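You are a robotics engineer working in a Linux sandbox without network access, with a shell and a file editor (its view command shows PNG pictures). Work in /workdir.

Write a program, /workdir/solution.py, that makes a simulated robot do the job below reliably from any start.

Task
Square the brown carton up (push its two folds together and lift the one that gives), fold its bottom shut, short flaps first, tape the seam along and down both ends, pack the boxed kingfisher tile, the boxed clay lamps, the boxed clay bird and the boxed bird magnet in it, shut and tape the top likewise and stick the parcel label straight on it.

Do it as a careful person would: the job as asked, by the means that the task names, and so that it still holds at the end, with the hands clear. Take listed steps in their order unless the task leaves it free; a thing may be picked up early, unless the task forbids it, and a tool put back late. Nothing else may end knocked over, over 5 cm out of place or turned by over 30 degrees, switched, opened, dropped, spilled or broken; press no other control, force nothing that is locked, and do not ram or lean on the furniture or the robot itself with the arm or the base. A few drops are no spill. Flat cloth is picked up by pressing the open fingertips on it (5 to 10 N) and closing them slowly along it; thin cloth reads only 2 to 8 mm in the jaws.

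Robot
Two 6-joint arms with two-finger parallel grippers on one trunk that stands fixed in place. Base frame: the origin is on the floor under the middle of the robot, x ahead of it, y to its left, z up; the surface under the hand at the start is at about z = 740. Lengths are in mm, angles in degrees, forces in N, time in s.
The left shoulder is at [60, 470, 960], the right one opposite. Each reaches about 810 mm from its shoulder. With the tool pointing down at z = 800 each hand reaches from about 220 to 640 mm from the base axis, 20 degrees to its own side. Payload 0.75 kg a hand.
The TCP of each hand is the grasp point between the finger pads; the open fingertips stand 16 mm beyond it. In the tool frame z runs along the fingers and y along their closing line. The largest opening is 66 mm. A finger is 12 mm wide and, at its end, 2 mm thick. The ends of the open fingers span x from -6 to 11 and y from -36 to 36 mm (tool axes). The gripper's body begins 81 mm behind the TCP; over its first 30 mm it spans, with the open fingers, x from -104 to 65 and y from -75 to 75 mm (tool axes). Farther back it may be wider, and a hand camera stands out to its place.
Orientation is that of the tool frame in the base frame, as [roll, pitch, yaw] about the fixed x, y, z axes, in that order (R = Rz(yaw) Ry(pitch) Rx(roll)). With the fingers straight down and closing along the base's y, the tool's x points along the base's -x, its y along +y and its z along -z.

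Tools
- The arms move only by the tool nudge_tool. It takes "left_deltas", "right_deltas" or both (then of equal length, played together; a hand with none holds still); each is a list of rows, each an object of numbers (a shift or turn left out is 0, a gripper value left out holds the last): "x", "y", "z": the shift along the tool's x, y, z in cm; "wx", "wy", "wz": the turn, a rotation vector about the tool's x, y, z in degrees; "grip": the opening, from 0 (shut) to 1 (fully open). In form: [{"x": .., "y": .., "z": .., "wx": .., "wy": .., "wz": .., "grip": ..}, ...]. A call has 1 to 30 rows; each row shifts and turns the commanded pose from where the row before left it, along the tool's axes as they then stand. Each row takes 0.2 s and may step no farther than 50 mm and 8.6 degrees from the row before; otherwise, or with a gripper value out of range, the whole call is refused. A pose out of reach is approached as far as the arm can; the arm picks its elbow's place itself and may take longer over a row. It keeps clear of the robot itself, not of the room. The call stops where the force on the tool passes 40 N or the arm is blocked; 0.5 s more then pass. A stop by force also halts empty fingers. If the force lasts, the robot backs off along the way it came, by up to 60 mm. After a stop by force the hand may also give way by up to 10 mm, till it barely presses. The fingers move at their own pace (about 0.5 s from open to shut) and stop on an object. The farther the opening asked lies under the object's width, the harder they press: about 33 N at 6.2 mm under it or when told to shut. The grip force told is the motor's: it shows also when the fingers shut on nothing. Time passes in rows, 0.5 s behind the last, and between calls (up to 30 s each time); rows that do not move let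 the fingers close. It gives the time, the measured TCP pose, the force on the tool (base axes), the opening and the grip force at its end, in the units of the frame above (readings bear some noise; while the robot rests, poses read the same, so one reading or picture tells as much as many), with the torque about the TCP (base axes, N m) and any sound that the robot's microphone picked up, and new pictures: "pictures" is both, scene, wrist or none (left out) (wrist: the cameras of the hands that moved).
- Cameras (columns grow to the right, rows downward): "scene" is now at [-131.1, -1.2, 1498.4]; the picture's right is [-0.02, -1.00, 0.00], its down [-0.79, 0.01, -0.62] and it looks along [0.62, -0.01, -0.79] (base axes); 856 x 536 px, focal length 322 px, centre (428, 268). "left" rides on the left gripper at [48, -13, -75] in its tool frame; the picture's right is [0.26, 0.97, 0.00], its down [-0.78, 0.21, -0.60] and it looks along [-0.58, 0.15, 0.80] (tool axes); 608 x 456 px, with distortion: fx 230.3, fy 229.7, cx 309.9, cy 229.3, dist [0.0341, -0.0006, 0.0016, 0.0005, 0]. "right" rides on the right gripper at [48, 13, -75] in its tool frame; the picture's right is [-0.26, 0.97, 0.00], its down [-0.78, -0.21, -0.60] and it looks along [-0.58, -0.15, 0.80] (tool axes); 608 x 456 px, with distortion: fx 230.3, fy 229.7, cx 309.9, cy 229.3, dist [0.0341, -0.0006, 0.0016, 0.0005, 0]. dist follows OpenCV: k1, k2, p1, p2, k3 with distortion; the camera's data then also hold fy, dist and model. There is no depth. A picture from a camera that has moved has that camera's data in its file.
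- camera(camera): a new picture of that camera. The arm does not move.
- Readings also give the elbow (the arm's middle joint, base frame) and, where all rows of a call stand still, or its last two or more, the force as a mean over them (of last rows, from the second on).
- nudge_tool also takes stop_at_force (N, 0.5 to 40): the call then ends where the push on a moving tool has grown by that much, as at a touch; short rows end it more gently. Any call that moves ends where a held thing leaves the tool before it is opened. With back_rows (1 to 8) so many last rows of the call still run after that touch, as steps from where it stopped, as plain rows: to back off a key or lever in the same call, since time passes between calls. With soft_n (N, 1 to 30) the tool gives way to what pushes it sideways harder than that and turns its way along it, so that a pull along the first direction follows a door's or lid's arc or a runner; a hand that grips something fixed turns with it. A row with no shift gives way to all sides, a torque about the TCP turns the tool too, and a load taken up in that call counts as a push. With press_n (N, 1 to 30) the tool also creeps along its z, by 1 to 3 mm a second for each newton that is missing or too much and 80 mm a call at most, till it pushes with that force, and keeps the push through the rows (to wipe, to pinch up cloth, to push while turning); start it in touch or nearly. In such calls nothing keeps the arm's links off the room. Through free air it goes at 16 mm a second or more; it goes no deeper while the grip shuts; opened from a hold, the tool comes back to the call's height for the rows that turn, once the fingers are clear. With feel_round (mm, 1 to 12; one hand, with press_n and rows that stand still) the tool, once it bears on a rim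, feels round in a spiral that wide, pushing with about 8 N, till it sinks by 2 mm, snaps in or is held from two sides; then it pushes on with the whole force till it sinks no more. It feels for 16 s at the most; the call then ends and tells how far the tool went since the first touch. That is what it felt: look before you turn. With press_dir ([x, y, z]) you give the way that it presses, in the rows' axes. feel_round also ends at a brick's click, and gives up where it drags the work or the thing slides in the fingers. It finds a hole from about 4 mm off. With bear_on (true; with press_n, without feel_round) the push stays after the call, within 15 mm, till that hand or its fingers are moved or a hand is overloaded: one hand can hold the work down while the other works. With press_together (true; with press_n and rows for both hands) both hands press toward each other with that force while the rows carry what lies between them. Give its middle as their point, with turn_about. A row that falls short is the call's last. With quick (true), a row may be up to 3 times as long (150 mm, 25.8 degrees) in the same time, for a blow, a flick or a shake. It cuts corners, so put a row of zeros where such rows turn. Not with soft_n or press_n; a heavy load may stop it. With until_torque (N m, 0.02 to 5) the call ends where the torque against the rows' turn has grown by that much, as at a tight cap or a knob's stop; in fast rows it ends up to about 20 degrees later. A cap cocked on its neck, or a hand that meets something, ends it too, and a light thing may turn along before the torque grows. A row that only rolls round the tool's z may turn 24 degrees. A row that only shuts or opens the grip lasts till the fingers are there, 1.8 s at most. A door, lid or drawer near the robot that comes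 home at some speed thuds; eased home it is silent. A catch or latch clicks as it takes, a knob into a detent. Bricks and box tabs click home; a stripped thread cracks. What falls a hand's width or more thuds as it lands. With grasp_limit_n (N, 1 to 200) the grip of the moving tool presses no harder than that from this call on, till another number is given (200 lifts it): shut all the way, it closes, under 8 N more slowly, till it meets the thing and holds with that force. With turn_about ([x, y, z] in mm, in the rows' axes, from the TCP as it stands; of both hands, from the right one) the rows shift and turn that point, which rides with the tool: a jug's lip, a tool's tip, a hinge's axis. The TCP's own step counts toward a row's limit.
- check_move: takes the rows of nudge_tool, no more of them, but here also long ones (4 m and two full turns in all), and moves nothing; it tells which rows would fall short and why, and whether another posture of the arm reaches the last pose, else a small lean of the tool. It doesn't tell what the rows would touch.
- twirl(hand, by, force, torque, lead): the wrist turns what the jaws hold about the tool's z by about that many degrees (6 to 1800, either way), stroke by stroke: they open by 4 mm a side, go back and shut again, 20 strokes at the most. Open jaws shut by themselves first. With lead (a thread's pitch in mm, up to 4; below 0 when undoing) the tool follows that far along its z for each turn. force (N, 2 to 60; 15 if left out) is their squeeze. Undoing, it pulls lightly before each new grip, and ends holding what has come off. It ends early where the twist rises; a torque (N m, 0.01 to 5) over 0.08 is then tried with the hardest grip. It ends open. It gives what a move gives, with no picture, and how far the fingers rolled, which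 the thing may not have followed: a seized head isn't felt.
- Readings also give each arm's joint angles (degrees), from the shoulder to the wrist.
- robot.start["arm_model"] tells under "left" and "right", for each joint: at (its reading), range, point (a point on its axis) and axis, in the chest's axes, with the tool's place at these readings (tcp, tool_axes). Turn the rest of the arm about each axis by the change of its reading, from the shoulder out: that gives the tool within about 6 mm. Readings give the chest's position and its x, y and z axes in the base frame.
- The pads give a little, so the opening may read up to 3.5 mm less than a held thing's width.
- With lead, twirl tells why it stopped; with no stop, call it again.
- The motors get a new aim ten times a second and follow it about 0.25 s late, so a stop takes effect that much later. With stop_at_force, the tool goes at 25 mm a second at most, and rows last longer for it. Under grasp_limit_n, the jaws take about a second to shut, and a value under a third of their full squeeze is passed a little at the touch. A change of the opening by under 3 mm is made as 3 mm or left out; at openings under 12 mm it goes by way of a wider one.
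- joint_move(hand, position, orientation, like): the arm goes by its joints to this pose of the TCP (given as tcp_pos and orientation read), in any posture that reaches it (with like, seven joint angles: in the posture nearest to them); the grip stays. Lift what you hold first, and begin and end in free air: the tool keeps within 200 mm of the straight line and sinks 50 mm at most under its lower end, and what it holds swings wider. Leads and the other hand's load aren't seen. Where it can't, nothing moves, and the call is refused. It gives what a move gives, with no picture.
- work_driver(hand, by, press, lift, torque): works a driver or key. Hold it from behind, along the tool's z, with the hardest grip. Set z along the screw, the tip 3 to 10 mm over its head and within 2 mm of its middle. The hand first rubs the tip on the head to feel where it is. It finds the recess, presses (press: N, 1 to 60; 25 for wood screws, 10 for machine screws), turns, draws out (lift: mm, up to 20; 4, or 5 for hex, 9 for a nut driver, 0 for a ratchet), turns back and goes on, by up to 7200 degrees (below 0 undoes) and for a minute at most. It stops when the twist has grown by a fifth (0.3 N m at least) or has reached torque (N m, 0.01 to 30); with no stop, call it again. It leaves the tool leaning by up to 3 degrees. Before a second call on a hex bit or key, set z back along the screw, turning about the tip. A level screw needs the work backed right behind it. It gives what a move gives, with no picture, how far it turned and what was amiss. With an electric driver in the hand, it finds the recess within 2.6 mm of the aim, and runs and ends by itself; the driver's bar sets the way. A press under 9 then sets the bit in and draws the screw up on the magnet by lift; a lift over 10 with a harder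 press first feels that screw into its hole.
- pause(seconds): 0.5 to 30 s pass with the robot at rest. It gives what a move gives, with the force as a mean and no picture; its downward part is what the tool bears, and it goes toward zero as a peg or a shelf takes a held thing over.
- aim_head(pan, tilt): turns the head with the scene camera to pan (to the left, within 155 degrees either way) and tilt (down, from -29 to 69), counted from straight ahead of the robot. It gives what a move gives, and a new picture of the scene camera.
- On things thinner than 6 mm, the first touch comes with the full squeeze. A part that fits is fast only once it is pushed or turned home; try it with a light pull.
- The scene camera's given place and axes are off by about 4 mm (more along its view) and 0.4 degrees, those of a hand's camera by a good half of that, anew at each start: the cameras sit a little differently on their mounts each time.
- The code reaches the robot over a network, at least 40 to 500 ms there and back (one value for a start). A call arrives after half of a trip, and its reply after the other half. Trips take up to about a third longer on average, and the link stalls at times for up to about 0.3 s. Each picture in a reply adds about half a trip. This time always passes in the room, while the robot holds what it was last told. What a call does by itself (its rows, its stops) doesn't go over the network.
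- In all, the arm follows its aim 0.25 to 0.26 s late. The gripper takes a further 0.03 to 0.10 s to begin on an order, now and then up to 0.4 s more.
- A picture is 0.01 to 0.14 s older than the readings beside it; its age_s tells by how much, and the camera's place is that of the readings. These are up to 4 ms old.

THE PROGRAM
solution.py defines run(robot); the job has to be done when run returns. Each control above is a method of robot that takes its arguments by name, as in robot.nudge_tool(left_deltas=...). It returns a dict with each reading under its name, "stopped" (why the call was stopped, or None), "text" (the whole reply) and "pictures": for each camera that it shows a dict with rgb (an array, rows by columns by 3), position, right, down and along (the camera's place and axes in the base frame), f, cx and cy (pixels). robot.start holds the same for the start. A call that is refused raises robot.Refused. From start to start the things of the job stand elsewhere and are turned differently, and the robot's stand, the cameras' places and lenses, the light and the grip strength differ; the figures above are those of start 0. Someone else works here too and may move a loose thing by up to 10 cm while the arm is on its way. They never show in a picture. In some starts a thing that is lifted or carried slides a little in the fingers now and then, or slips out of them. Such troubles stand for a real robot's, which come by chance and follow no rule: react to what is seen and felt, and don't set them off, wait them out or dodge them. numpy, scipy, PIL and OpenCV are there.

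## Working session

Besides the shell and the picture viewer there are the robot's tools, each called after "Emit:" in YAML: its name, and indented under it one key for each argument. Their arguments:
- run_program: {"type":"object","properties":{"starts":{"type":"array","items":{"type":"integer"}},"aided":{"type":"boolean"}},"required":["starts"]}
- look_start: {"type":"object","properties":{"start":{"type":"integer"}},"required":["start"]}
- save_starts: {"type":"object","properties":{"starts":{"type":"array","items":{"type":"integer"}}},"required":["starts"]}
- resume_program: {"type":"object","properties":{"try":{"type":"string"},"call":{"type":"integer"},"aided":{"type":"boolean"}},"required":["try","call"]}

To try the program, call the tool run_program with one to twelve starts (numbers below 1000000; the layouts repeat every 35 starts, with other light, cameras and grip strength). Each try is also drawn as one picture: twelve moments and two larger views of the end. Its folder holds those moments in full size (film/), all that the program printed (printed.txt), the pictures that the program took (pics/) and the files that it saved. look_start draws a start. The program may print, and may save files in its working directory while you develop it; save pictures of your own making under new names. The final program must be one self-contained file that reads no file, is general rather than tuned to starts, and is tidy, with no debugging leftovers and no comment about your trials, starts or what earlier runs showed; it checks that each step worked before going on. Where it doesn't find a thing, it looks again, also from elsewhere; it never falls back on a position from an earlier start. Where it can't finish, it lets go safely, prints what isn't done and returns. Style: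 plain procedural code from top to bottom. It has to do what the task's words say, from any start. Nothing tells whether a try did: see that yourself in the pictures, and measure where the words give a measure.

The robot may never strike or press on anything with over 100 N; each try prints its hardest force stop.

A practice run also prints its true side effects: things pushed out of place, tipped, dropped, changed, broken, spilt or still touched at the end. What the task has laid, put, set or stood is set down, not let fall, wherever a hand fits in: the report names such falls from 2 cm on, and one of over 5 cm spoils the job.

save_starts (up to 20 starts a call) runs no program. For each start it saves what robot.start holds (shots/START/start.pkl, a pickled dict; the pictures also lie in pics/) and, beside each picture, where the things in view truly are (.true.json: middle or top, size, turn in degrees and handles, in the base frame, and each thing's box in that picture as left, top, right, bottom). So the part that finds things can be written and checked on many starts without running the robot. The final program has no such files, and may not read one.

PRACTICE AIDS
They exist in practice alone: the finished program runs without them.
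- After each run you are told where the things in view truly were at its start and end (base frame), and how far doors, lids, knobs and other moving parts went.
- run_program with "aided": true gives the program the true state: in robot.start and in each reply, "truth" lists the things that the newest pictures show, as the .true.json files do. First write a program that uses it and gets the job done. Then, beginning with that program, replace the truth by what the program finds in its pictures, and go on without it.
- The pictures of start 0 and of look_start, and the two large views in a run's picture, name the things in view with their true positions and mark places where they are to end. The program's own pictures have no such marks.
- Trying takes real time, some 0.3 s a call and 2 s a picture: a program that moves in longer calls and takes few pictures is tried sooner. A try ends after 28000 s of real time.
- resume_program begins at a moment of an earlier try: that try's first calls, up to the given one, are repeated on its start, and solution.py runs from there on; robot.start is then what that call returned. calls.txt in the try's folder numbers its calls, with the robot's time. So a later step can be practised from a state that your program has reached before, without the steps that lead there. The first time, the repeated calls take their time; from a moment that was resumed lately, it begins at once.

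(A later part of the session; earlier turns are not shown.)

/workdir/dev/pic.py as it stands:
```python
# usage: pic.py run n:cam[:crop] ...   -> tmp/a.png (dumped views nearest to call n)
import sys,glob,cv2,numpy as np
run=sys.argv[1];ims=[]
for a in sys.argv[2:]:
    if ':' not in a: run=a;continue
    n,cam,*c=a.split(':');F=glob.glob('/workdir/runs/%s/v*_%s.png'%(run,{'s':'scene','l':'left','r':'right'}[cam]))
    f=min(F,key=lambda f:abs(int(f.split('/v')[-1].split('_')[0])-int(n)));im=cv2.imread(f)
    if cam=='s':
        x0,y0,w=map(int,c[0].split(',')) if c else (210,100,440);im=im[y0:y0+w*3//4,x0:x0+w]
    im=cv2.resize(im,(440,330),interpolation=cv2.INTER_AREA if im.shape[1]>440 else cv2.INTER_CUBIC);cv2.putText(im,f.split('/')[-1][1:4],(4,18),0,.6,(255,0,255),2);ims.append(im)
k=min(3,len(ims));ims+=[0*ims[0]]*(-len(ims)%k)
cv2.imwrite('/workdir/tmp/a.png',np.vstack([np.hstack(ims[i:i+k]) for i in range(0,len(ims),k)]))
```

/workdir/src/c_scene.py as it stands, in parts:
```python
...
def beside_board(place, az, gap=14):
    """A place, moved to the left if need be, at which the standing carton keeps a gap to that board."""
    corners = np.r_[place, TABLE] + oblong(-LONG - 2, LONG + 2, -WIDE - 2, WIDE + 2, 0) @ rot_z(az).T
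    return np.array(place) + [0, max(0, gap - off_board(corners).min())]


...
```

Emit:
run_program:
  starts: [94,100,115,128,131,140,144,153]
  aided: true

```text
start 94: the program ran to its end; ended at 1706 s after 981 calls; force stops 3, the hardest at 57 N; side effects: none; picture: runs/086_start94/film.png
truly, at the start (base frame, mm): brown carton middle [399.0, 105.0, 742.0], turned -90.0 degrees; boxed kingfisher tile middle [487.0, 459.0, 765.0], turned -128.0 degrees; brown carton inside top [355.0, 105.0, 818.0], turned -90.0 degrees; boxed clay lamps middle [404.0, 279.0, 767.0], turned -29.0 degrees; boxed clay bird middle [311.0, 377.0, 770.0], turned 122.0 degrees; boxed bird magnet middle [291.0, 459.0, 763.0], turned -167.0 degrees; parcel label middle [422.0, -358.0, 827.0], turned -90.0 degrees; brown carton back bottom flap middle [311.0, -45.0, 751.0], turned to 0.0 degrees (shut 90.0, open 0.0); brown carton front bottom flap middle [310.0, 105.0, 742.0], turned to 0.0 degrees (shut 90.0, open 0.0); brown carton left bottom flap middle [314.0, 135.0, 748.0], turned to 0.0 degrees (shut 90.0, open 0.0); brown carton back wall middle [399.0, -45.0, 751.0], turned to 178.0 degrees (shut 90.0, open 0.0); brown carton left wall middle [399.0, 135.0, 748.0], turned to 2.0 degrees (shut 90.0, open 0.0); order ware board middle [426.0, 387.0, 746.0], turned -92.0 degrees; brown carton back top flap middle [488.0, -45.0, 751.0], turned to 0.0 degrees (shut 90.0, open 0.0); brown carton front top flap middle [488.0, 105.0, 742.0], turned to 0.0 degrees (shut 90.0, open 0.0); brown carton left top flap middle [484.0, 135.0, 748.0], turned to 0.0 degrees (shut 90.0, open 0.0)
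truly, at the end (base frame, mm): brown carton middle [277.0, 19.0, 792.0], turned 89.0 degrees; parcel label middle [320.0, 19.0, 845.0], turned 2.0 degrees; blue tape gun middle [405.0, -235.0, 781.0], turned -4.0 degrees; label feeder middle [448.0, -358.0, 789.0], turned -90.0 degrees; brown carton left top flap middle [354.0, -50.0, 839.0], turned to 89.9 degrees (shut 90.0, open 0.0); brown carton right top flap middle [355.0, 87.0, 839.0], turned to 89.9 degrees (shut 90.0, open 0.0); brown carton left wall middle [353.0, -89.0, 792.0], turned to 89.8 degrees (shut 90.0, open 0.0); brown carton right wall middle [355.0, 125.0, 792.0], turned to 89.8 degrees (shut 90.0, open 0.0); packing ware board middle [418.0, -292.0, 746.0], turned -90.0 degrees; order ware board middle [426.0, 387.0, 746.0], turned -92.0 degrees; brown carton front top flap middle [316.0, 19.0, 843.0], turned to 90.2 degrees (shut 90.0, open 0.0); brown carton back top flap middle [393.0, 18.0, 843.0], turned to 90.3 degrees (shut 90.0, open 0.0); brown carton back wall middle [431.0, 18.0, 792.0], turned to 90.2 degrees (shut 90.0, open 0.0)
truly, parts that move: brown carton back bottom flap turns from 90 (shut) to 0 (open) degrees: 0 at the start, -2.6 to 90.3 on the way, 90 at the end; brown carton front bottom flap turns from 90 (shut) to 0 (open) degrees: 0 at the start, -1.5 to 90.3 on the way, 90 at the end; brown carton left bottom flap turns from 90 (shut) to 0 (open) degrees: 0 at the start, -0.4 to 143.3 on the way, 89.7 at the end; brown carton back wall turns from 90 (shut) to 0 (open) degrees: 178 at the start, 45 to 178 on the way, 90.2 at the end; brown carton left wall turns from 90 (shut) to 0 (open) degrees: 2 at the start, 2 to 135 on the way, 89.8 at the end; brown carton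 back top flap turns from 90 (shut) to 0 (open) degrees: 0 at the start, -101.8 to 90.3 on the way, 90.3 at the end; brown carton front top flap turns from 90 (shut) to 0 (open) degrees: 0 at the start, -98.2 to 90.3 on the way, 90.2 at the end; brown carton left top flap turns from 90 (shut) to 0 (open) degrees: 0 at the start, -74.6 to 139.6 on the way, 89.9 at the end
survey:28 stand:116 foldB:141 tapeB:275 roll:311 splay:354 pack0:379 pack1:405 pack2:433 pack3:459 foldT:484 565 STOPPED stopped in row 4 (left hand): the force on the tool passed its limit at 40 N (the readings are from after the stop); the commanded pose is now the mea

565 MISHAP a move was stopped: stopped in row 4 (left hand): the force on the tool passed its limit at 40 N (the readings are from after the stop); the commanded pose is now the measured one [('roll_on_wall', 638), ('roll', 619)]
697 STOPPED stopped in row 5 (right hand): the force on the tool passed its limit at 57 N (the readings are from after the stop); the commanded pose is now the me

697 MISHAP a move was stopped: stopped in row 5 (right hand): the force on the tool passed its limit at 57 N (the readings are from after the stop); the commanded pose is now the measured one [('tape_seam', 701), ('return_gun', 585)]
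699 SHORT ["right hand out of reach, approached as far as the arm can: row 3 (row 3: the arm would meet the robot's body; short by 6.0 mm and 0.0 degrees)"]
705 STOPPED stopped in row 4 (right hand): the force on the tool passed its limit at 49 N (the readings are from after the stop) (hand on the robot's body); the c

705 MISHAP a move was stopped: stopped in row 4 (right hand): the force on the tool passed its limit at 49 N (the readings are from after the stop) (hand on the robot's body); the commanded pose is now the measured one [('return_gun', 583)]
tapeT:937 label:975 check:981 ALL OK []

start 100: the program ran to its end; ended at 1362 s after 651 calls; force stops 0; side effects: none; picture: runs/086_start100/film.png
truly, at the start (base frame, mm): brown carton middle [466.0, 204.0, 742.0], turned -97.0 degrees; boxed kingfisher tile middle [390.0, 388.0, 765.0], turned 34.0 degrees; brown carton inside top [421.0, 210.0, 818.0], turned -97.0 degrees; boxed clay lamps middle [608.0, 396.0, 767.0], turned 79.0 degrees; boxed clay bird middle [591.0, 508.0, 770.0], turned -9.0 degrees; boxed bird magnet middle [490.0, 583.0, 763.0], turned -17.0 degrees; parcel label middle [482.0, -274.0, 827.0], turned -93.0 degrees; brown carton back bottom flap middle [359.0, 67.0, 751.0], turned to 0.0 degrees (shut 90.0, open 0.0); brown carton back wall middle [447.0, 55.0, 751.0], turned to 178.0 degrees (shut 90.0, open 0.0); brown carton left bottom flap middle [385.0, 245.0, 748.0], turned to 0.0 degrees (shut 90.0, open 0.0); brown carton front bottom flap middle [378.0, 215.0, 742.0], turned to 0.0 degrees (shut 90.0, open 0.0); brown carton left wall middle [469.0, 234.0, 748.0], turned to 2.0 degrees (shut 90.0, open 0.0); order ware board middle [463.0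, 478.0, 746.0], turned -88.0 degrees; brown carton back top flap middle [535.0, 44.0, 751.0], turned to 0.0 degrees (shut 90.0, open 0.0); blue tape gun middle [483.0, -141.0, 781.0], turned -3.0 degrees; brown carton left top flap middle [554.0, 223.0, 748.0], turned to 0.0 degrees (shut 90.0, open 0.0)
truly, at the end (base frame, mm): brown carton middle [433.0, 59.0, 792.0], turned -91.0 degrees; parcel label middle [320.0, 48.0, 845.0], turned 0.0 degrees; brown carton right top flap middle [354.0, -11.0, 839.0], turned to 90.0 degrees (shut 90.0, open 0.0); brown carton left top flap middle [357.0, 127.0, 839.0], turned to 90.2 degrees (shut 90.0, open 0.0); label feeder middle [505.0, -275.0, 789.0], turned -92.0 degrees; brown carton right wall middle [355.0, -49.0, 792.0], turned to 88.4 degrees (shut 90.0, open 0.0); brown carton left wall middle [357.0, 165.0, 792.0], turned to 88.4 degrees (shut 90.0, open 0.0); blue tape gun middle [482.0, -140.0, 781.0], turned -5.0 degrees; packing ware board middle [481.0, -208.0, 746.0], turned -93.0 degrees; brown carton back top flap middle [317.0, 56.0, 843.0], turned to 90.3 degrees (shut 90.0, open 0.0); order ware board middle [463.0, 478.0, 746.0], turned -88.0 degrees; brown carton front top flap middle [394.0, 60.0, 843.0], turned to 90.3 degrees (shut 90.0, open 0.0); brown carton back wall middle [279.0, 57.0, 792.0], turned to 91.6 degrees (shut 90.0, open 0.0)
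truly, parts that move: brown carton back bottom flap turns from 90 (shut) to 0 (open) degrees: 0 at the start, -6.7 to 90.3 on the way, 90.1 at the end; brown carton back wall turns from 90 (shut) to 0 (open) degrees: 178 at the start, 45 to 178 on the way, 91.6 at the end; brown carton left bottom flap turns from 90 (shut) to 0 (open) degrees: 0 at the start, 0 to 148.1 on the way, 89.7 at the end; brown carton front bottom flap turns from 90 (shut) to 0 (open) degrees: 0 at the start, -0.7 to 90.3 on the way, 90 at the end; brown carton left wall turns from 90 (shut) to 0 (open) degrees: 2 at the start, 2 to 135 on the way, 88.4 at the end; brown carton back top flap turns from 90 (shut) to 0 (open) degrees: 0 at the start, -97.9 to 90.4 on the way, 90.3 at the end; brown carton left top flap turns from 90 (shut) to 0 (open) degrees: 0 at the start, -79.9 to 148.9 on the way, 90.2 at the end; brown carton front top flap turns from 90 (shut) to 0 (open) degrees: 0 at the start, -102.4 to 90.3 on the way, 90.3 at the end
survey:28 stand:86 foldB:111 tapeB:246 roll:282 splay:326 pack0:350 pack1:373 pack2:399 pack3:423 foldT:448 tapeT:608 label:645 check:651 ALL OK []

start 115: the program ran to its end; ended at 354 s after 197 calls; force stops 0; side effects: sh carton right is still touched; sh carton left is still touched; picture: runs/086_start115/film.png
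truly, at the start (base frame, mm): brown carton middle [418.0, 206.0, 742.0], turned -85.0 degrees; boxed kingfisher tile middle [534.0, 574.0, 765.0], turned -143.0 degrees; brown carton inside top [374.0, 202.0, 818.0], turned -85.0 degrees; boxed clay lamps middle [410.0, 345.0, 767.0], turned 3.0 degrees; boxed clay bird middle [409.0, 546.0, 770.0], turned -26.0 degrees; boxed bird magnet middle [547.0, 422.0, 763.0], turned 92.0 degrees; parcel label middle [427.0, -268.0, 827.0], turned -87.0 degrees; order ware board middle [429.0, 472.0, 746.0], turned -93.0 degrees; label feeder middle [453.0, -267.0, 789.0], turned -87.0 degrees; brown carton left bottom flap middle [331.0, 229.0, 748.0], turned to 0.0 degrees (shut 90.0, open 0.0); brown carton left wall middle [416.0, 236.0, 748.0], turned to 2.0 degrees (shut 90.0, open 0.0); brown carton left top flap middle [500.0, 243.0, 748.0], turned to 0.0 degrees (shut 90.0, open 0.0); brown carton front bottom flap middle [329.0, 198.0, 742.0], turned to 0.0 degrees (shut 90.0, open 0.0); brown carton front top flap middle [507.0, 213.0, 742.0], turned to 0.0 degrees (shut 90.0, open 0.0); packing ware board middle [418.0, -203.0, 746.0], turned -87.0 degrees; blue tape gun middle [412.0, -137.0, 781.0], turned 3.0 degrees
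truly, at the end (base frame, mm): brown carton middle [445.0, 196.0, 744.0], turned -113.0 degrees; boxed kingfisher tile middle [534.0, 575.0, 765.0], turned -143.0 degrees; brown carton inside top [404.0, 215.0, 820.0], turned -113.0 degrees; boxed clay lamps middle [404.0, 349.0, 767.0], turned 25.0 degrees; boxed clay bird middle [409.0, 546.0, 770.0], turned -26.0 degrees; boxed bird magnet middle [547.0, 423.0, 763.0], turned 92.0 degrees; parcel label middle [427.0, -270.0, 827.0], turned -87.0 degrees; brown carton back wall middle [385.0, 59.0, 755.0], turned to 178.0 degrees (shut 90.0, open 0.0); brown carton left wall middle [457.0, 224.0, 750.0], turned to 2.0 degrees (shut 90.0, open 0.0); brown carton back bottom flap middle [304.0, 94.0, 756.0], turned to -0.8 degrees (shut 90.0, open 0.0); brown carton left top flap middle [535.0, 190.0, 750.0], turned to 0.0 degrees (shut 90.0, open 0.0); brown carton left bottom flap middle [379.0, 258.0, 750.0], turned to -1.1 degrees (shut 90.0, open 0.0); brown carton back top flap middle [467.0, 24.0, 756.0], turned to -1.3 degrees (shut 90.0, open 0.0); brown carton front top flap middle [526.0, 161.0, 744.0], turned to 0.0 degrees (shut 90.0, open 0.0); brown carton front bottom flap middle [363.0, 232.0, 744.0], turned to 1.3 degrees (shut 90.0, open 0.0); blue tape gun middle [410.0, -149.0, 781.0], turned 5.0 degrees
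truly, parts that move: brown carton left bottom flap turns from 90 (shut) to 0 (open) degrees: 0 at the start, -1.1 to 0 on the way, -1.1 at the end; brown carton left wall turns from 90 (shut) to 0 (open) degrees: 2 at the start, 2 to 2 on the way, 2 at the end; brown carton left top flap turns from 90 (shut) to 0 (open) degrees: 0 at the start, 0 to 0 on the way, 0 at the end; brown carton front bottom flap turns from 90 (shut) to 0 (open) degrees: 0 at the start, 0 to 1.6 on the way, 1.3 at the end; brown carton front top flap turns from 90 (shut) to 0 (open) degrees: 0 at the start, 0 to 0 on the way, 0 at the end; brown carton back wall turns from 90 (shut) to 0 (open) degrees: 178 at the start, 178 to 178 on the way, 178 at the end; brown carton back top flap turns from 90 (shut) to 0 (open) degrees: 0 at the start, -2.6 to 0 on the way, -1.3 at the end; brown carton back bottom flap turns from 90 (shut) to 0 (open) degrees: 0 at the start, -0.8 to 0 on the way, -0.8 at the end
survey:28 
84 MISHAP the fold did not give [('open_carton', 160)]

98 MISHAP the fingertips did not get down beside the folds [('open_carton', 122)]

132 MISHAP a fingertip slipped over its fold [('open_carton', 147)]
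160 STOPPED stopped in row 5 (right hand): the arm was blocked (hand on something outside); the commanded pose is now the measured one

160 MISHAP a move was stopped: stopped in row 5 (right hand): the arm was blocked (hand on something outside); the commanded pose is now the measured one [('open_carton', 154), ('raise_wall', 109)]

196 MISHAP a fingertip slipped over its fold [('open_carton', 147)]
FAILED in stand call 196 Failed('a fingertip slipped over its fold') [('steps', 7), ('attempt', 66), ('square_up', 9), ('open_carton', 147)]
197 LOOK s bB=-0.8 bT=-1.3 bW=178 fB=1.3 lB=-1.1 lW=2 C [445 196 744] yaw -113 tilt 1

start 128: the program ran to its end; ended at 1319 s after 636 calls; force stops 0; side effects: none; picture: runs/086_start128/film.png
truly, at the start (base frame, mm): brown carton middle [474.0, 65.0, 742.0], turned -103.0 degrees; boxed kingfisher tile middle [341.0, 292.0, 765.0], turned -152.0 degrees; brown carton inside top [431.0, 75.0, 818.0], turned -103.0 degrees; boxed clay lamps middle [572.0, 274.0, 767.0], turned 13.0 degrees; boxed clay bird middle [600.0, 386.0, 770.0], turned 56.0 degrees; boxed bird magnet middle [499.0, 474.0, 763.0], turned -96.0 degrees; parcel label middle [468.0, -424.0, 827.0], turned -97.0 degrees; brown carton back bottom flap middle [354.0, -62.0, 751.0], turned to 0.0 degrees (shut 90.0, open 0.0); brown carton back wall middle [441.0, -81.0, 751.0], turned to 178.0 degrees (shut 90.0, open 0.0); brown carton front bottom flap middle [388.0, 84.0, 742.0], turned to 0.0 degrees (shut 90.0, open 0.0); brown carton left bottom flap middle [398.0, 113.0, 748.0], turned to 0.0 degrees (shut 90.0, open 0.0); brown carton left wall middle [481.0, 94.0, 748.0], turned to 2.0 degrees (shut 90.0, open 0.0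); brown carton back top flap middle [528.0, -101.0, 751.0], turned to 0.0 degrees (shut 90.0, open 0.0); brown carton front top flap middle [561.0, 45.0, 742.0], turned to 0.0 degrees (shut 90.0, open 0.0); brown carton left top flap middle [564.0, 75.0, 748.0], turned to 0.0 degrees (shut 90.0, open 0.0); order ware board middle [457.0, 349.0, 746.0], turned -95.0 degrees
truly, at the end (base frame, mm): brown carton middle [435.0, 15.0, 792.0], turned -91.0 degrees; parcel label middle [325.0, 10.0, 846.0], turned 1.0 degrees; brown carton right top flap middle [358.0, -53.0, 839.0], turned to 89.9 degrees (shut 90.0, open 0.0); brown carton left top flap middle [359.0, 85.0, 839.0], turned to 89.9 degrees (shut 90.0, open 0.0); brown carton right wall middle [357.0, -91.0, 792.0], turned to 89.8 degrees (shut 90.0, open 0.0); blue tape gun middle [477.0, -289.0, 781.0], turned -10.0 degrees; brown carton left wall middle [360.0, 123.0, 792.0], turned to 89.8 degrees (shut 90.0, open 0.0); order ware board middle [457.0, 349.0, 746.0], turned -95.0 degrees; label feeder middle [492.0, -427.0, 789.0], turned -97.0 degrees; packing ware board middle [470.0, -357.0, 746.0], turned -97.0 degrees; brown carton back top flap middle [320.0, 16.0, 843.0], turned to 90.2 degrees (shut 90.0, open 0.0); brown carton front top flap middle [397.0, 16.0, 843.0], turned to 90.2 degrees (shut 90.0, open 0.0); brown carton back wall middle [282.0, 17.0, 792.0], turned to 90.2 degrees (shut 90.0, open 0.0)
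truly, parts that move: brown carton back bottom flap turns from 90 (shut) to 0 (open) degrees: 0 at the start, -1.5 to 90.3 on the way, 90.1 at the end; brown carton back wall turns from 90 (shut) to 0 (open) degrees: 178 at the start, 45 to 178 on the way, 90.2 at the end; brown carton front bottom flap turns from 90 (shut) to 0 (open) degrees: 0 at the start, -2.3 to 90.3 on the way, 90 at the end; brown carton left bottom flap turns from 90 (shut) to 0 (open) degrees: 0 at the start, -0.8 to 143.5 on the way, 89.7 at the end; brown carton left wall turns from 90 (shut) to 0 (open) degrees: 2 at the start, 2 to 135 on the way, 89.8 at the end; brown carton back top flap turns from 90 (shut) to 0 (open) degrees: 0 at the start, -100.6 to 90.3 on the way, 90.2 at the end; brown carton front top flap turns from 90 (shut) to 0 (open) degrees: 0 at the start, -95.5 to 90.3 on the way, 90.2 at the end; brown carton left top flap turns from 90 (shut) to 0 (open) degrees: 0 at the start, -73.7 to 143 on the way, 89.9 at the end
survey:28 stand:87 foldB:112 tapeB:246 roll:281 splay:324 pack0:348 pack1:378 pack2:406 pack3:430 foldT:455 tapeT:591 label:630 check:636 ALL OK []

start 131: the program ran to its end; ended at 1359 s after 628 calls; force stops 0; side effects: none; picture: runs/086_start131/film.png
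truly, at the start (base frame, mm): brown carton middle [468.0, 175.0, 742.0], turned -78.0 degrees; boxed kingfisher tile middle [349.0, 509.0, 765.0], turned -8.0 degrees; brown carton inside top [425.0, 166.0, 818.0], turned -78.0 degrees; boxed clay lamps middle [574.0, 376.0, 767.0], turned -5.0 degrees; boxed clay bird middle [437.0, 447.0, 770.0], turned 166.0 degrees; boxed bird magnet middle [343.0, 385.0, 763.0], turned 41.0 degrees; parcel label middle [465.0, -308.0, 827.0], turned -91.0 degrees; brown carton back bottom flap middle [412.0, 11.0, 751.0], turned to 0.0 degrees (shut 90.0, open 0.0); order ware board middle [481.0, 451.0, 746.0], turned -93.0 degrees; brown carton front bottom flap middle [381.0, 157.0, 742.0], turned to 0.0 degrees (shut 90.0, open 0.0); brown carton left bottom flap middle [379.0, 188.0, 748.0], turned to 0.0 degrees (shut 90.0, open 0.0); brown carton back wall middle [499.0, 28.0, 751.0], turned to 178.0 degrees (shut 90.0, open 0.0); brown carton left wall middle [462.0, 205.0, 748.0], turned to 2.0 degrees (shut 90.0, open 0.0); blue tape gun middle [460.0, -175.0, 781.0], turned -1.0 degrees; brown carton back top flap middle [586.0, 46.0, 751.0], turned to 0.0 degrees (shut 90.0, open 0.0); brown carton left top flap middle [546.0, 222.0, 748.0], turned to 0.0 degrees (shut 90.0, open 0.0)
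truly, at the end (base frame, mm): brown carton middle [433.0, 21.0, 792.0], turned -91.0 degrees; parcel label middle [322.0, 9.0, 846.0], turned 2.0 degrees; brown carton right top flap middle [355.0, -48.0, 839.0], turned to 90.0 degrees (shut 90.0, open 0.0); label feeder middle [491.0, -308.0, 789.0], turned -91.0 degrees; brown carton left top flap middle [359.0, 89.0, 839.0], turned to 90.3 degrees (shut 90.0, open 0.0); brown carton right wall middle [355.0, -86.0, 792.0], turned to 88.5 degrees (shut 90.0, open 0.0); brown carton left wall middle [358.0, 127.0, 792.0], turned to 88.5 degrees (shut 90.0, open 0.0); blue tape gun middle [462.0, -171.0, 781.0], turned 1.0 degrees; packing ware board middle [461.0, -242.0, 746.0], turned -91.0 degrees; brown carton back top flap middle [318.0, 19.0, 843.0], turned to 90.3 degrees (shut 90.0, open 0.0); order ware board middle [481.0, 451.0, 746.0], turned -93.0 degrees; brown carton front top flap middle [395.0, 22.0, 843.0], turned to 90.3 degrees (shut 90.0, open 0.0); brown carton back wall middle [280.0, 20.0, 792.0], turned to 91.5 degrees (shut 90.0, open 0.0)
truly, parts that move: brown carton back bottom flap turns from 90 (shut) to 0 (open) degrees: 0 at the start, -1.7 to 90.3 on the way, 90.1 at the end; brown carton front bottom flap turns from 90 (shut) to 0 (open) degrees: 0 at the start, 0 to 90.3 on the way, 90.1 at the end; brown carton left bottom flap turns from 90 (shut) to 0 (open) degrees: 0 at the start, -0.9 to 148 on the way, 89.7 at the end; brown carton back wall turns from 90 (shut) to 0 (open) degrees: 178 at the start, 45 to 178 on the way, 91.5 at the end; brown carton left wall turns from 90 (shut) to 0 (open) degrees: 2 at the start, 2 to 135 on the way, 88.5 at the end; brown carton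 back top flap turns from 90 (shut) to 0 (open) degrees: 0 at the start, -100.3 to 90.4 on the way, 90.3 at the end; brown carton left top flap turns from 90 (shut) to 0 (open) degrees: 0 at the start, -78.1 to 149 on the way, 90.3 at the end; brown carton front top flap turns from 90 (shut) to 0 (open) degrees: 0 at the start, -102.7 to 90.3 on the way, 90.3 at the end
survey:28 stand:105 foldB:130 tapeB:262 roll:297 splay:340 pack0:359 pack1:380 pack2:402 pack3:423 foldT:448 tapeT:583 label:622 check:628 ALL OK []

start 140: the program ran to its end; ended at 1192 s after 677 calls; force stops 0; side effects: none; picture: runs/086_start140/film.png
truly, at the start (base frame, mm): brown carton middle [466.0, 71.0, 742.0], turned -82.0 degrees; boxed kingfisher tile middle [572.0, 309.0, 765.0], turned 146.0 degrees; brown carton inside top [422.0, 64.0, 818.0], turned -82.0 degrees; boxed clay lamps middle [358.0, 320.0, 767.0], turned 78.0 degrees; boxed clay bird middle [467.0, 449.0, 770.0], turned 152.0 degrees; boxed bird magnet middle [559.0, 403.0, 763.0], turned 101.0 degrees; parcel label middle [482.0, -431.0, 827.0], turned -93.0 degrees; brown carton back bottom flap middle [399.0, -90.0, 751.0], turned to 0.0 degrees (shut 90.0, open 0.0); brown carton front bottom flap middle [378.0, 58.0, 742.0], turned to 0.0 degrees (shut 90.0, open 0.0); brown carton left bottom flap middle [378.0, 89.0, 748.0], turned to 0.0 degrees (shut 90.0, open 0.0); brown carton back wall middle [487.0, -78.0, 751.0], turned to 178.0 degrees (shut 90.0, open 0.0); brown carton left wall middle [462.0, 100.0, 748.0], turned to 2.0 degrees (shut 90.0, open 0.0); order ware board middle [487.0, 341.0, 746.0], turned -93.0 degrees; brown carton back top flap middle [575.0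, -66.0, 751.0], turned to 0.0 degrees (shut 90.0, open 0.0); brown carton front top flap middle [554.0, 83.0, 742.0], turned to 0.0 degrees (shut 90.0, open 0.0); brown carton left top flap middle [546.0, 112.0, 748.0], turned to 0.0 degrees (shut 90.0, open 0.0)
truly, at the end (base frame, mm): brown carton middle [436.0, 16.0, 792.0], turned -92.0 degrees; parcel label middle [324.0, 12.0, 845.0], turned 0.0 degrees; brown carton right top flap middle [356.0, -53.0, 839.0], turned to 90.0 degrees (shut 90.0, open 0.0); brown carton left top flap middle [362.0, 84.0, 839.0], turned to 90.0 degrees (shut 90.0, open 0.0); brown carton right wall middle [356.0, -92.0, 792.0], turned to 88.1 degrees (shut 90.0, open 0.0); brown carton left wall middle [361.0, 122.0, 792.0], turned to 88.1 degrees (shut 90.0, open 0.0); blue tape gun middle [486.0, -299.0, 781.0], turned -3.0 degrees; order ware board middle [487.0, 341.0, 746.0], turned -93.0 degrees; label feeder middle [508.0, -432.0, 789.0], turned -93.0 degrees; packing ware board middle [481.0, -365.0, 746.0], turned -93.0 degrees; brown carton back top flap middle [320.0, 14.0, 843.0], turned to 90.3 degrees (shut 90.0, open 0.0); brown carton front top flap middle [397.0, 17.0, 843.0], turned to 90.3 degrees (shut 90.0, open 0.0); brown carton back wall middle [282.0, 15.0, 792.0], turned to 91.9 degrees (shut 90.0, open 0.0)
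truly, parts that move: brown carton back bottom flap turns from 90 (shut) to 0 (open) degrees: 0 at the start, -0.5 to 90.4 on the way, 90.1 at the end; brown carton front bottom flap turns from 90 (shut) to 0 (open) degrees: 0 at the start, -1.1 to 90.3 on the way, 90 at the end; brown carton left bottom flap turns from 90 (shut) to 0 (open) degrees: 0 at the start, -3.4 to 147.4 on the way, 89.7 at the end; brown carton back wall turns from 90 (shut) to 0 (open) degrees: 178 at the start, 50.5 to 178 on the way, 91.9 at the end; brown carton left wall turns from 90 (shut) to 0 (open) degrees: 2 at the start, 2 to 129.5 on the way, 88.1 at the end; brown carton back top flap turns from 90 (shut) to 0 (open) degrees: 0 at the start, -102.2 to 90.3 on the way, 90.3 at the end; brown carton front top flap turns from 90 (shut) to 0 (open) degrees: 0 at the start, -101.2 to 90.3 on the way, 90.3 at the end; brown carton left top flap turns from 90 (shut) to 0 (open) degrees: 0 at the start, -77.7 to 145.3 on the way, 90 at the end
survey:28 stand:101 foldB:126 tapeB:258 roll:293 splay:336 pack0:364 pack1:388 402 STOPPED stopped in row 9 (left hand): the held thing left the tool; the commanded pose is now the measured one

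402 MISHAP a move was stopped: stopped in row 9 (left hand): the held thing left the tool; the commanded pose is now the measured one [('within_reach', 315), ('take_good', 805)]
pack2:436 pack3:463 foldT:488 tapeT:632 label:671 check:677 ALL OK []

start 144: the program ran to its end; ended at 1083 s after 659 calls; force stops 0; side effects: none; picture: runs/086_start144/film.png
truly, at the start (base frame, mm): brown carton middle [415.0, 11.0, 742.0], turned -81.0 degrees; boxed kingfisher tile middle [318.0, 200.0, 765.0], turned -107.0 degrees; brown carton inside top [371.0, 4.0, 818.0], turned -81.0 degrees; boxed clay lamps middle [581.0, 234.0, 767.0], turned -30.0 degrees; boxed clay bird middle [355.0, 369.0, 770.0], turned 150.0 degrees; boxed bird magnet middle [455.0, 370.0, 763.0], turned 63.0 degrees; parcel label middle [432.0, -473.0, 827.0], turned -93.0 degrees; order ware board middle [445.0, 301.0, 746.0], turned -86.0 degrees; brown carton back bottom flap middle [352.0, -151.0, 751.0], turned to 0.0 degrees (shut 90.0, open 0.0); brown carton front bottom flap middle [327.0, -3.0, 742.0], turned to 0.0 degrees (shut 90.0, open 0.0); brown carton left bottom flap middle [326.0, 27.0, 748.0], turned to 0.0 degrees (shut 90.0, open 0.0); brown carton left wall middle [410.0, 41.0, 748.0], turned to 2.0 degrees (shut 90.0, open 0.0); brown carton back wall middle [439.0, -136.0, 751.0], turned to 178.0 degrees (shut 90.0, open 0.0); brown carton left top flap middle [494.0, 55.0, 748.0], turned to 0.0 degrees (shut 90.0, open 0.0); brown carton front top flap middle [502.0, 26.0, 742.0], turned to 0.0 degrees (shut 90.0, open 0.0); brown carton back top flap middle [527.0, -122.0, 751.0], turned to 0.0 degrees (shut 90.0, open 0.0)
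truly, at the end (base frame, mm): brown carton middle [436.0, 22.0, 792.0], turned -90.0 degrees; parcel label middle [326.0, 16.0, 846.0], turned 3.0 degrees; blue tape gun middle [424.0, -341.0, 781.0], turned -2.0 degrees; brown carton right top flap middle [359.0, -48.0, 839.0], turned to 90.0 degrees (shut 90.0, open 0.0); brown carton left top flap middle [359.0, 89.0, 839.0], turned to 90.3 degrees (shut 90.0, open 0.0); brown carton right wall middle [360.0, -87.0, 792.0], turned to 89.1 degrees (shut 90.0, open 0.0); brown carton left wall middle [358.0, 127.0, 792.0], turned to 89.1 degrees (shut 90.0, open 0.0); order ware board middle [445.0, 301.0, 746.0], turned -86.0 degrees; packing ware board middle [430.0, -407.0, 746.0], turned -93.0 degrees; label feeder middle [458.0, -474.0, 789.0], turned -93.0 degrees; brown carton back top flap middle [320.0, 19.0, 843.0], turned to 90.3 degrees (shut 90.0, open 0.0); brown carton front top flap middle [397.0, 22.0, 843.0], turned to 90.3 degrees (shut 90.0, open 0.0); brown carton back wall middle [282.0, 19.0, 792.0], turned to 90.9 degrees (shut 90.0, open 0.0)
truly, parts that move: brown carton back bottom flap turns from 90 (shut) to 0 (open) degrees: 0 at the start, -1.5 to 90.3 on the way, 90 at the end; brown carton front bottom flap turns from 90 (shut) to 0 (open) degrees: 0 at the start, -1.4 to 90.3 on the way, 90 at the end; brown carton left bottom flap turns from 90 (shut) to 0 (open) degrees: 0 at the start, -2.3 to 146.4 on the way, 89.7 at the end; brown carton left wall turns from 90 (shut) to 0 (open) degrees: 2 at the start, 2 to 135 on the way, 89.1 at the end; brown carton back wall turns from 90 (shut) to 0 (open) degrees: 178 at the start, 45 to 178 on the way, 90.9 at the end; brown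 carton left top flap turns from 90 (shut) to 0 (open) degrees: 0 at the start, -74.6 to 149 on the way, 90.3 at the end; brown carton front top flap turns from 90 (shut) to 0 (open) degrees: 0 at the start, -96.1 to 90.3 on the way, 90.3 at the end; brown carton back top flap turns from 90 (shut) to 0 (open) degrees: 0 at the start, -99.4 to 90.4 on the way, 90.3 at the end
survey:28 stand:114 foldB:139 tapeB:273 roll:308 splay:334 pack0:361 pack1:389 pack2:417 pack3:444 foldT:469 tapeT:607 label:653 check:659 ALL OK []

start 153: the program ran to its end; ended at 1200 s after 673 calls; force stops 0; side effects: none; picture: runs/086_start153/film.png
truly, at the start (base frame, mm): brown carton middle [487.0, 54.0, 742.0], turned -91.0 degrees; boxed kingfisher tile middle [400.0, 242.0, 765.0], turned -80.0 degrees; brown carton inside top [442.0, 54.0, 818.0], turned -91.0 degrees; boxed clay lamps middle [595.0, 242.0, 767.0], turned 170.0 degrees; boxed clay bird middle [513.0, 324.0, 770.0], turned 121.0 degrees; boxed bird magnet middle [582.0, 410.0, 763.0], turned -92.0 degrees; parcel label middle [477.0, -420.0, 827.0], turned -96.0 degrees; brown carton back bottom flap middle [395.0, -94.0, 751.0], turned to 0.0 degrees (shut 90.0, open 0.0); brown carton front bottom flap middle [398.0, 55.0, 742.0], turned to 0.0 degrees (shut 90.0, open 0.0); brown carton left bottom flap middle [403.0, 85.0, 748.0], turned to 0.0 degrees (shut 90.0, open 0.0); brown carton back wall middle [484.0, -96.0, 751.0], turned to 178.0 degrees (shut 90.0, open 0.0); brown carton left wall middle [488.0, 84.0, 748.0], turned to 2.0 degrees (shut 90.0, open 0.0); brown carton back top flap middle [573.0, -98.0, 751.0], turned to 0.0 degrees (shut 90.0, open 0.0);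 order ware board middle [489.0, 352.0, 746.0], turned -86.0 degrees; brown carton front top flap middle [576.0, 52.0, 742.0], turned to 0.0 degrees (shut 90.0, open 0.0); brown carton left top flap middle [572.0, 82.0, 748.0], turned to 0.0 degrees (shut 90.0, open 0.0)
truly, at the end (base frame, mm): brown carton middle [448.0, 17.0, 792.0], turned -90.0 degrees; parcel label middle [334.0, 15.0, 845.0], turned 1.0 degrees; brown carton right top flap middle [371.0, -52.0, 839.0], turned to 89.9 degrees (shut 90.0, open 0.0); brown carton left top flap middle [372.0, 85.0, 839.0], turned to 89.9 degrees (shut 90.0, open 0.0); brown carton right wall middle [371.0, -90.0, 792.0], turned to 89.7 degrees (shut 90.0, open 0.0); blue tape gun middle [473.0, -289.0, 781.0], turned -6.0 degrees; brown carton left wall middle [371.0, 124.0, 792.0], turned to 89.7 degrees (shut 90.0, open 0.0); label feeder middle [503.0, -422.0, 789.0], turned -96.0 degrees; order ware board middle [489.0, 352.0, 746.0], turned -86.0 degrees; brown carton back top flap middle [333.0, 16.0, 843.0], turned to 90.2 degrees (shut 90.0, open 0.0); packing ware board middle [479.0, -353.0, 746.0], turned -96.0 degrees; brown carton front top flap middle [410.0, 17.0, 843.0], turned to 90.3 degrees (shut 90.0, open 0.0); brown carton back wall middle [295.0, 16.0, 792.0], turned to 90.3 degrees (shut 90.0, open 0.0)
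truly, parts that move: brown carton back bottom flap turns from 90 (shut) to 0 (open) degrees: 0 at the start, -0.3 to 90.3 on the way, 90.1 at the end; brown carton front bottom flap turns from 90 (shut) to 0 (open) degrees: 0 at the start, -2.5 to 90.3 on the way, 90 at the end; brown carton left bottom flap turns from 90 (shut) to 0 (open) degrees: 0 at the start, -0.8 to 146.6 on the way, 89.7 at the end; brown carton back wall turns from 90 (shut) to 0 (open) degrees: 178 at the start, 45 to 178 on the way, 90.3 at the end; brown carton left wall turns from 90 (shut) to 0 (open) degrees: 2 at the start, 2 to 135 on the way, 89.7 at the end; brown carton back top flap turns from 90 (shut) to 0 (open) degrees: 0 at the start, -98.1 to 90.3 on the way, 90.2 at the end; brown carton front top flap turns from 90 (shut) to 0 (open) degrees: 0 at the start, -93.8 to 90.3 on the way, 90.3 at the end; brown carton left top flap turns from 90 (shut) to 0 (open) degrees: 0 at the start, -74.3 to 143.7 on the way, 89.9 at the end
survey:28 stand:102 foldB:127 tapeB:261 roll:296 splay:338 pack0:366 pack1:394 pack2:420 pack3:447 foldT:488 tapeT:626 label:667 check:673 ALL OK []
```

```bash
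cd /workdir && cp -r src tmp/src_086
cut -c1-170 runs/086_start115/log.txt | head -60; cat tmp/op.py
```

```text
 28 calib px 0.26 n 331 [array([ 0.7, -0. ,  0.2, -1.7, -0.5,  0.1]), array([ 0.8,  0.2,  0.2, -2.6, -0.4,  1.2])]
 28 find_all sleeve sh2 w 0.71 (0.46) at [417 205] -85 moved [-33 105] 5 carton err [-0.8 -0.8] -0.3 tilt 0
 28 find_all   w 0.75 (0.58) at [ 409 -136] 4 moved [-8  8] 4 pe gun err [-2.4  0.8] 1.2 tilt 0
 28 find_all   w 0.80 (0.57) at [ 426 -268] 4 moved [9 6] 4  label err [-0.6 -0.9] 0.6 tilt 0
 28 find_all   w 0.74 (0.57) at [532 573] -143 moved [115  78] -143 r tile err [-1.8 -0.9] -0.1 tilt 0
 28 find_all   w 0.80 (0.60) at [410 345] 2 moved [  -7 -150] 2  lamps err [0.  0.5] -0.6 tilt 0
 28 find_all   w 0.61 (0.51) at [409 545] -26 moved [-8 50] -26 y bird err [ 0.4 -1. ] -0.0 tilt 0
 28 find_all   w 0.60 (0.46) at [545 421] 92 moved [128 -74] 92 magnet err [-1.4 -0.8] -0.1 tilt 0
 28 == CK survey t 35.5
 28 drag l6,0
 33 find_flat sleeve sh2 w 0.69 (0.46) at [415 205] -85 moved [-2  0] 0 carton err [-2.2 -0.2] -0.3 tilt 0
 41 find_flat sleeve sh2 w 0.72 (0.48) at [434 203] -91 moved [ 0 -3] 0 carton err [-2.1  0.3] -0.3 tilt 0
 41 drag r6,0
 46 find_flat sleeve sh2 w 0.69 (0.45) at [434 202] -91 moved [0 0] 0 carton err [-2.1 -0.2] -0.3 tilt 0
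 54 find_flat sleeve sh2 w 0.67 (0.43) at [428 202] -95 moved [-3  0] 2 carton err [-2.5 -0.4] 1.0 tilt 0
 59 find_flat sleeve sh2 w 0.66 (0.42) at [428 202] -96 moved [0 0] -1 carton err [-2.5 -0.9] 0.2 tilt 0
 61 table -1.3 -1.4 11 40 7.95 11.8
 66 edge off -2.2 s364.3
 68 edge off 2.8 s359.9
 71 edge off 3.0 s354.1
 74 edge off -0.5 s363.3
 81 span 362.5 -> 344.5 push 19
 84 MISHAP the fold did not give
 91 find_carton_anew sleeve sh2 w 0.73 (0.49) at [419 198] -95 moved [-9 -3] 0 carton err [-0.9 -0.5] 0.6 tilt 0
 96 find_flat sleeve sh2 w 0.62 (0.38) at [420 197] -95 moved [ 1 -2] 0 carton err [ 0.1 -2. ] 1.0 tilt 0
 98 table 13.6 -1.6 20 40 17.46 16.44
 98 MISHAP the fingertips did not get down beside the folds
105 find_carton_anew sleeve sh2 w 0.72 (0.47) at [419 198] -95 moved [-1  2] -0 carton err [-0.5 -0.1] 0.6 tilt 0
110 find_flat sleeve sh2 w 0.61 (0.37) at [419 196] -95 moved [ 0 -2] 1 carton err [-0.5 -2.1] 1.2 tilt 0
112 table 2.2 -1.4 20 40 9.99 14.45
117 edge off 1.6 s357.7
120 edge off 3.0 s355.7
122 edge off 3.0 s355.4
124 edge off 3.0 s355.7
126 edge off -4.1 s357.3
128 edge off -3.0 s356.4
131 edge off 3.0 s355.4
132 MISHAP a fingertip slipped over its fold
139 find_carton_anew sleeve sh2 w 0.73 (0.48) at [424 215] -98 moved [ 5 20] -3 carton err [-0.6  0.2] 0.8 tilt 0
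144 find_flat sleeve sh2 w 0.62 (0.38) at [425 213] -98 moved [ 2 -2] 0 carton err [ 0.9 -1.3] 0.8 tilt 0
146 table -1.6 -1.3 11 40 7.94 15.51
151 edge off -0.9 s358.8
160 MISHAP a move was stopped: stopped in row 5 (right hand): the arm was blocked (hand on something outside); the commanded pose is now the measured one
169 find_carton_anew sleeve sh2 w 0.69 (0.45) at [426 205] -104 moved [ 2 -4] -6 carton err [-0.1  0.6] 0.8 tilt 1
174 find_flat sleeve sh2 w 0.57 (0.33) at [426 204] -104 moved [ 0 -2] 0 carton err [-0.1 -0.9] 1.0 tilt 1
176 table -1.8 -1.3 20 40 10.63 8.96
181 edge off 1.9 s358.1
184 edge off 3.0 s355.6
186 edge off -2.9 s357.7
189 edge off 3.0 s354.5
191 edge off 3.0 s354.9
193 edge off 3.0 s355.2
195 edge off -3.1 s359.6
196 MISHAP a fingertip slipped over its fold
# trace of the opening in the carton's frame (true carton): along e, z
import sys,pickle
exec(open('/workdir/dev/h.py').read())
f=open('/workdir/runs/%s/states.pkl'%sys.argv[1],'rb');S={}
try:
  while True: n,d,A=pickle.load(f);S[n]=d,A
except EOFError: pass
last=None;k=0
for n in sorted(S):
    NOW.__dict__.update(S[n][0]);ARM.update(S[n][1])
    if not hasattr(NOW,'goods') or NOW.box.shear>10 or not np.allclose(ARM['right'].push_at,EDGE): continue
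    c,e,nn=sleeve();L=where('left',CORNER);R=where('right',EDGE);T=NOW.T;t=T['brown carton']
    tr=' true dx %.1f z %.1f tilt %.1f W %.1f'%((np.array(t['centre'])-c)@e,t['centre'][2]-740,t['tilt'],T['brown carton left wall']['now']) if t['n']==n else ''
    print(n,'L %.1f z%.1f F %.0f %.0f | R %.1f z%.1f F %.0f %.0f'%((L-c)@e+105,L[2]-740,force('left')@e,force('left')[2],(R-c)@e-255,R[2]-740,force('right')@e,force('right')[2])+tr)
    k+=1
    if k>=int(sys.argv[2]): break
```

```bash
cd /workdir && python tmp/op.py 086_start115 200 | sed -n 1,25p;  python tmp/op.py 086_start115 200 | awk '$1>=145 && $1<=161'; python dev/pic.py 086_start115 59:s:250,200,300 59:l 59:r 96:l 144:l 174:s:250,200,300; for r in runs/08[56]_*; do echo -n "$(basename $r): "; grep -E "table|edge off|span|MISHAP.*(fold|finger)" $r/log.txt | cut -c5- | sed 's/edge off//' | tr '\n' '|' | cut -c1-230; echo; done
```

```text
60 L -4.3 z21.1 F 0 0 | R 6.4 z19.8 F -1 2 true dx -1.2 z 2.0 tilt 0.0 W 2.0
61 L -5.9 z0.9 F -1 8 | R 5.7 z-0.6 F 12 12 true dx -1.2 z 2.0 tilt 0.0 W 2.0
62 L -5.8 z1.3 F 1 -2 | R 8.3 z8.0 F -5 -4 true dx -1.2 z 2.0 tilt 0.0 W 2.0
63 L -1.0 z1.1 F -2 3 | R 9.0 z8.3 F -4 -3 true dx 2.6 z 2.0 tilt 0.0 W 2.0
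64 L -2.0 z1.1 F -1 2 | R 7.3 z8.6 F 2 -1 true dx 1.6 z 2.0 tilt 0.0 W 2.0
65 L -2.9 z1.1 F -4 4 | R 2.2 z5.1 F 10 2 true dx 0.3 z 4.0 tilt 1.0 W 2.0
66 L -2.8 z1.1 F -10 5 | R 1.5 z5.0 F 15 2 true dx -0.7 z 4.0 tilt 1.0 W 2.0
67 L -2.8 z1.0 F -3 8 | R 7.7 z9.2 F -6 -3 true dx -0.6 z 4.0 tilt 1.0 W 2.0
68 L -2.6 z1.1 F -4 6 | R -2.8 z10.0 F 4 1 true dx -0.7 z 4.0 tilt 1.0 W 2.0
69 L -2.7 z1.1 F -1 2 | R 7.3 z9.4 F -7 -2 true dx -0.7 z 4.0 tilt 1.0 W 2.0
70 L -2.6 z1.1 F -4 3 | R -2.5 z9.2 F 5 1 true dx -0.7 z 4.0 tilt 1.0 W 2.0
71 L -2.5 z1.1 F -8 7 | R -8.6 z11.8 F 5 1 true dx 0.3 z 4.0 tilt 1.0 W 2.0
72 L -2.8 z1.2 F -1 1 | R 6.8 z6.3 F -6 -2 true dx 0.3 z 4.0 tilt 2.0 W 2.0
73 L -3.0 z1.1 F -4 4 | R 1.3 z6.9 F 11 6 true dx -0.7 z 5.0 tilt 2.0 W 2.0
74 L -2.9 z1.1 F -8 6 | R 0.4 z6.7 F 17 8 true dx -0.7 z 5.0 tilt 2.0 W 2.0
75 L -3.5 z1.3 F -18 6 | R -0.1 z6.9 F 31 11 true dx -0.8 z 5.0 tilt 2.0 W 2.0
76 L -3.9 z2.1 F -21 5 | R -1.5 z6.2 F 31 9 true dx -1.9 z 5.0 tilt 2.0 W 2.0
77 L -4.0 z2.3 F -20 1 | R -3.3 z7.1 F 27 1 true dx -3.7 z 6.0 tilt 2.0 W 2.0
78 L -3.9 z2.1 F -18 1 | R -3.2 z14.1 F 23 1 true dx -3.7 z 8.0 tilt 1.0 W 2.0
79 L -4.1 z1.9 F -17 0 | R -3.3 z21.9 F 19 -2 true dx -3.6 z 10.0 tilt 2.0 W 2.0
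80 L 0.3 z1.3 F -11 4 | R -15.5 z38.5 F -6 -2 true dx 1.6 z 5.0 tilt 1.0 W 2.0
81 L 0.3 z1.2 F -10 7 | R -19.8 z57.3 F -6 -2 true dx 1.6 z 5.0 tilt 1.0 W 2.0
82 L 0.4 z1.1 F -5 9 | R -11.5 z41.9 F 6 0 true dx 1.6 z 5.0 tilt 1.0 W 2.0
83 L 0.4 z1.2 F -5 9 | R -9.5 z22.2 F 6 1 true dx 1.6 z 5.0 tilt 1.0 W 2.0
84 L 0.4 z1.2 F -5 7 | R -7.5 z9.3 F -4 0 true dx 1.6 z 5.0 tilt 1.0 W 2.0
145 L -3.3 z18.6 F 1 1 | R 7.1 z14.8 F -1 2 true dx -1.2 z 2.0 tilt 0.0 W 2.0
146 L -4.4 z0.7 F -1 8 | R 6.3 z-0.5 F 17 16 true dx -1.2 z 2.0 tilt 0.0 W 2.0
147 L -4.3 z1.1 F 1 -3 | R 8.6 z1.1 F -5 -3 true dx -1.2 z 2.0 tilt 0.0 W 2.0
148 L 2.3 z1.5 F -1 0 | R 9.2 z1.4 F -5 -4 true dx 3.2 z 2.0 tilt 0.0 W 2.0
149 L -0.1 z1.6 F -0 2 | R 5.6 z2.0 F -5 -3 true dx 0.9 z 2.0 tilt 0.0 W 2.0
150 L 0.9 z2.5 F -5 2 | R 0.7 z1.8 F 10 3 true dx 0.9 z 4.0 tilt 1.0 W 2.0
151 L 1.1 z2.4 F -9 3 | R -0.1 z1.7 F 16 5 true dx 0.7 z 4.0 tilt 1.0 W 2.0
152 L 1.1 z2.8 F -19 2 | R -0.8 z1.7 F 26 5 true dx 0.7 z 4.0 tilt 1.0 W 2.0
153 L 0.8 z3.4 F -23 2 | R -1.6 z1.4 F 29 5 true dx -0.3 z 5.0 tilt 2.0 W 2.0
154 L 0.5 z3.6 F -25 3 | R -2.0 z1.3 F 29 6 true dx -0.4 z 5.0 tilt 2.0 W 2.0
155 L 0.0 z4.2 F -26 3 | R -3.8 z0.8 F 33 5 true dx -1.4 z 5.0 tilt 2.0 W 2.0
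156 L 0.5 z4.3 F -24 1 | R -5.0 z3.7 F 33 1 true dx -1.1 z 6.0 tilt 1.0 W 2.0
157 L 0.5 z4.3 F -23 1 | R -4.9 z10.5 F 31 2 true dx -1.1 z 8.0 tilt 0.0 W 2.0
158 L 0.5 z4.1 F -21 -0 | R -5.1 z16.2 F 24 -3 true dx -1.1 z 9.0 tilt 1.0 W 2.0
159 L 5.0 z4.0 F -14 0 | R 0.9 z6.3 F 3 -5 true dx 4.0 z 6.0 tilt 2.0 W 2.0
160 L 5.4 z4.0 F -12 1 | R 2.2 z5.8 F -6 -7 true dx 4.0 z 6.0 tilt 2.0 W 2.0
161 L 5.3 z4.0 F -0 -0 | R 2.2 z5.8 F 2 -0 true dx 4.0 z 6.0 tilt 2.0 W 2.0
085_start100: table -0.8 -0.3 20 -35 15.93 12.53| 1.1 s362.9| 1.2 s362.9| -0.4 s362.5|span 362.3 -> 357.6 push 19|

085_start102: table 2.3 1.9 20 -35 23.31 25.02| 0.2 s361.1|span 360.9 -> 354.7 push 22|

085_start103: table -2.3 -2.1 20 -35 12.05 14.67| -0.1 s361.0|span 360.4 -> 354.3 push 24|

085_start107: table -1.9 -0.7 20 -35 20.77 11.35| -0.3 s364.3|span 363.9 -> 358.1 push 19|

085_start115: table -1.5 -1.5 11 40 8.6 12.9| -1.7 s364.3|span 361.2 -> 358.2 push 24|

085_start121: table -0.8 -0.9 20 -35 16.77 15.31| -0.8 s359.6|span 358.4 -> 352.3 push 22|

085_start126: table 0.4 0.8 11 40 10.98 16.52| -0.2 s357.0|span 353.5 -> 350.2 push 26|

085_start94: table -2.1 -0.7 20 40 12.35 15.42| 0.1 s360.7|span 359.5 -> 354.0 push 24|

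086_start100: table -0.9 -0.3 20 -35 16.6 11.77| -0.1 s362.8|span 362.2 -> 357.2 push 22|

086_start115: table -1.3 -1.4 11 40 7.95 11.8| -2.2 s364.3| 2.8 s359.9| 3.0 s354.1| -0.5 s363.3|span 362.5 -> 344.5 push 19|MISHAP the fold did not give|table 13.6 -1.6 20 40 17.46 16.44|MISHAP the fingertips did not get down beside the folds|t

086_start128: table -1.6 -0.6 20 -35 11.05 15.52| -0.5 s362.5|span 362.2 -> 355.7 push 19|

086_start131: table 2.1 0.8 20 -35 21.5 14.19| 1.3 s361.9| 0.5 s361.9|span 361.3 -> 356.3 push 22|

086_start140: table 1.0 1.1 20 -35 16.45 17.59| 1.0 s362.1|span 361.5 -> 355.8 push 22|

086_start144: table -2.5 -1.0 20 -35 10.13 18.91| -0.3 s361.3|span 360.6 -> 354.4 push 22|

086_start153: table -3.7 -2.2 20 -35 10.46 14.28| -0.1 s362.4|span 362.5 -> 356.0 push 22|

086_start94: table -2.1 -0.8 20 40 10.7 14.46| 0.5 s361.3|span 359.8 -> 354.6 push 24|
```

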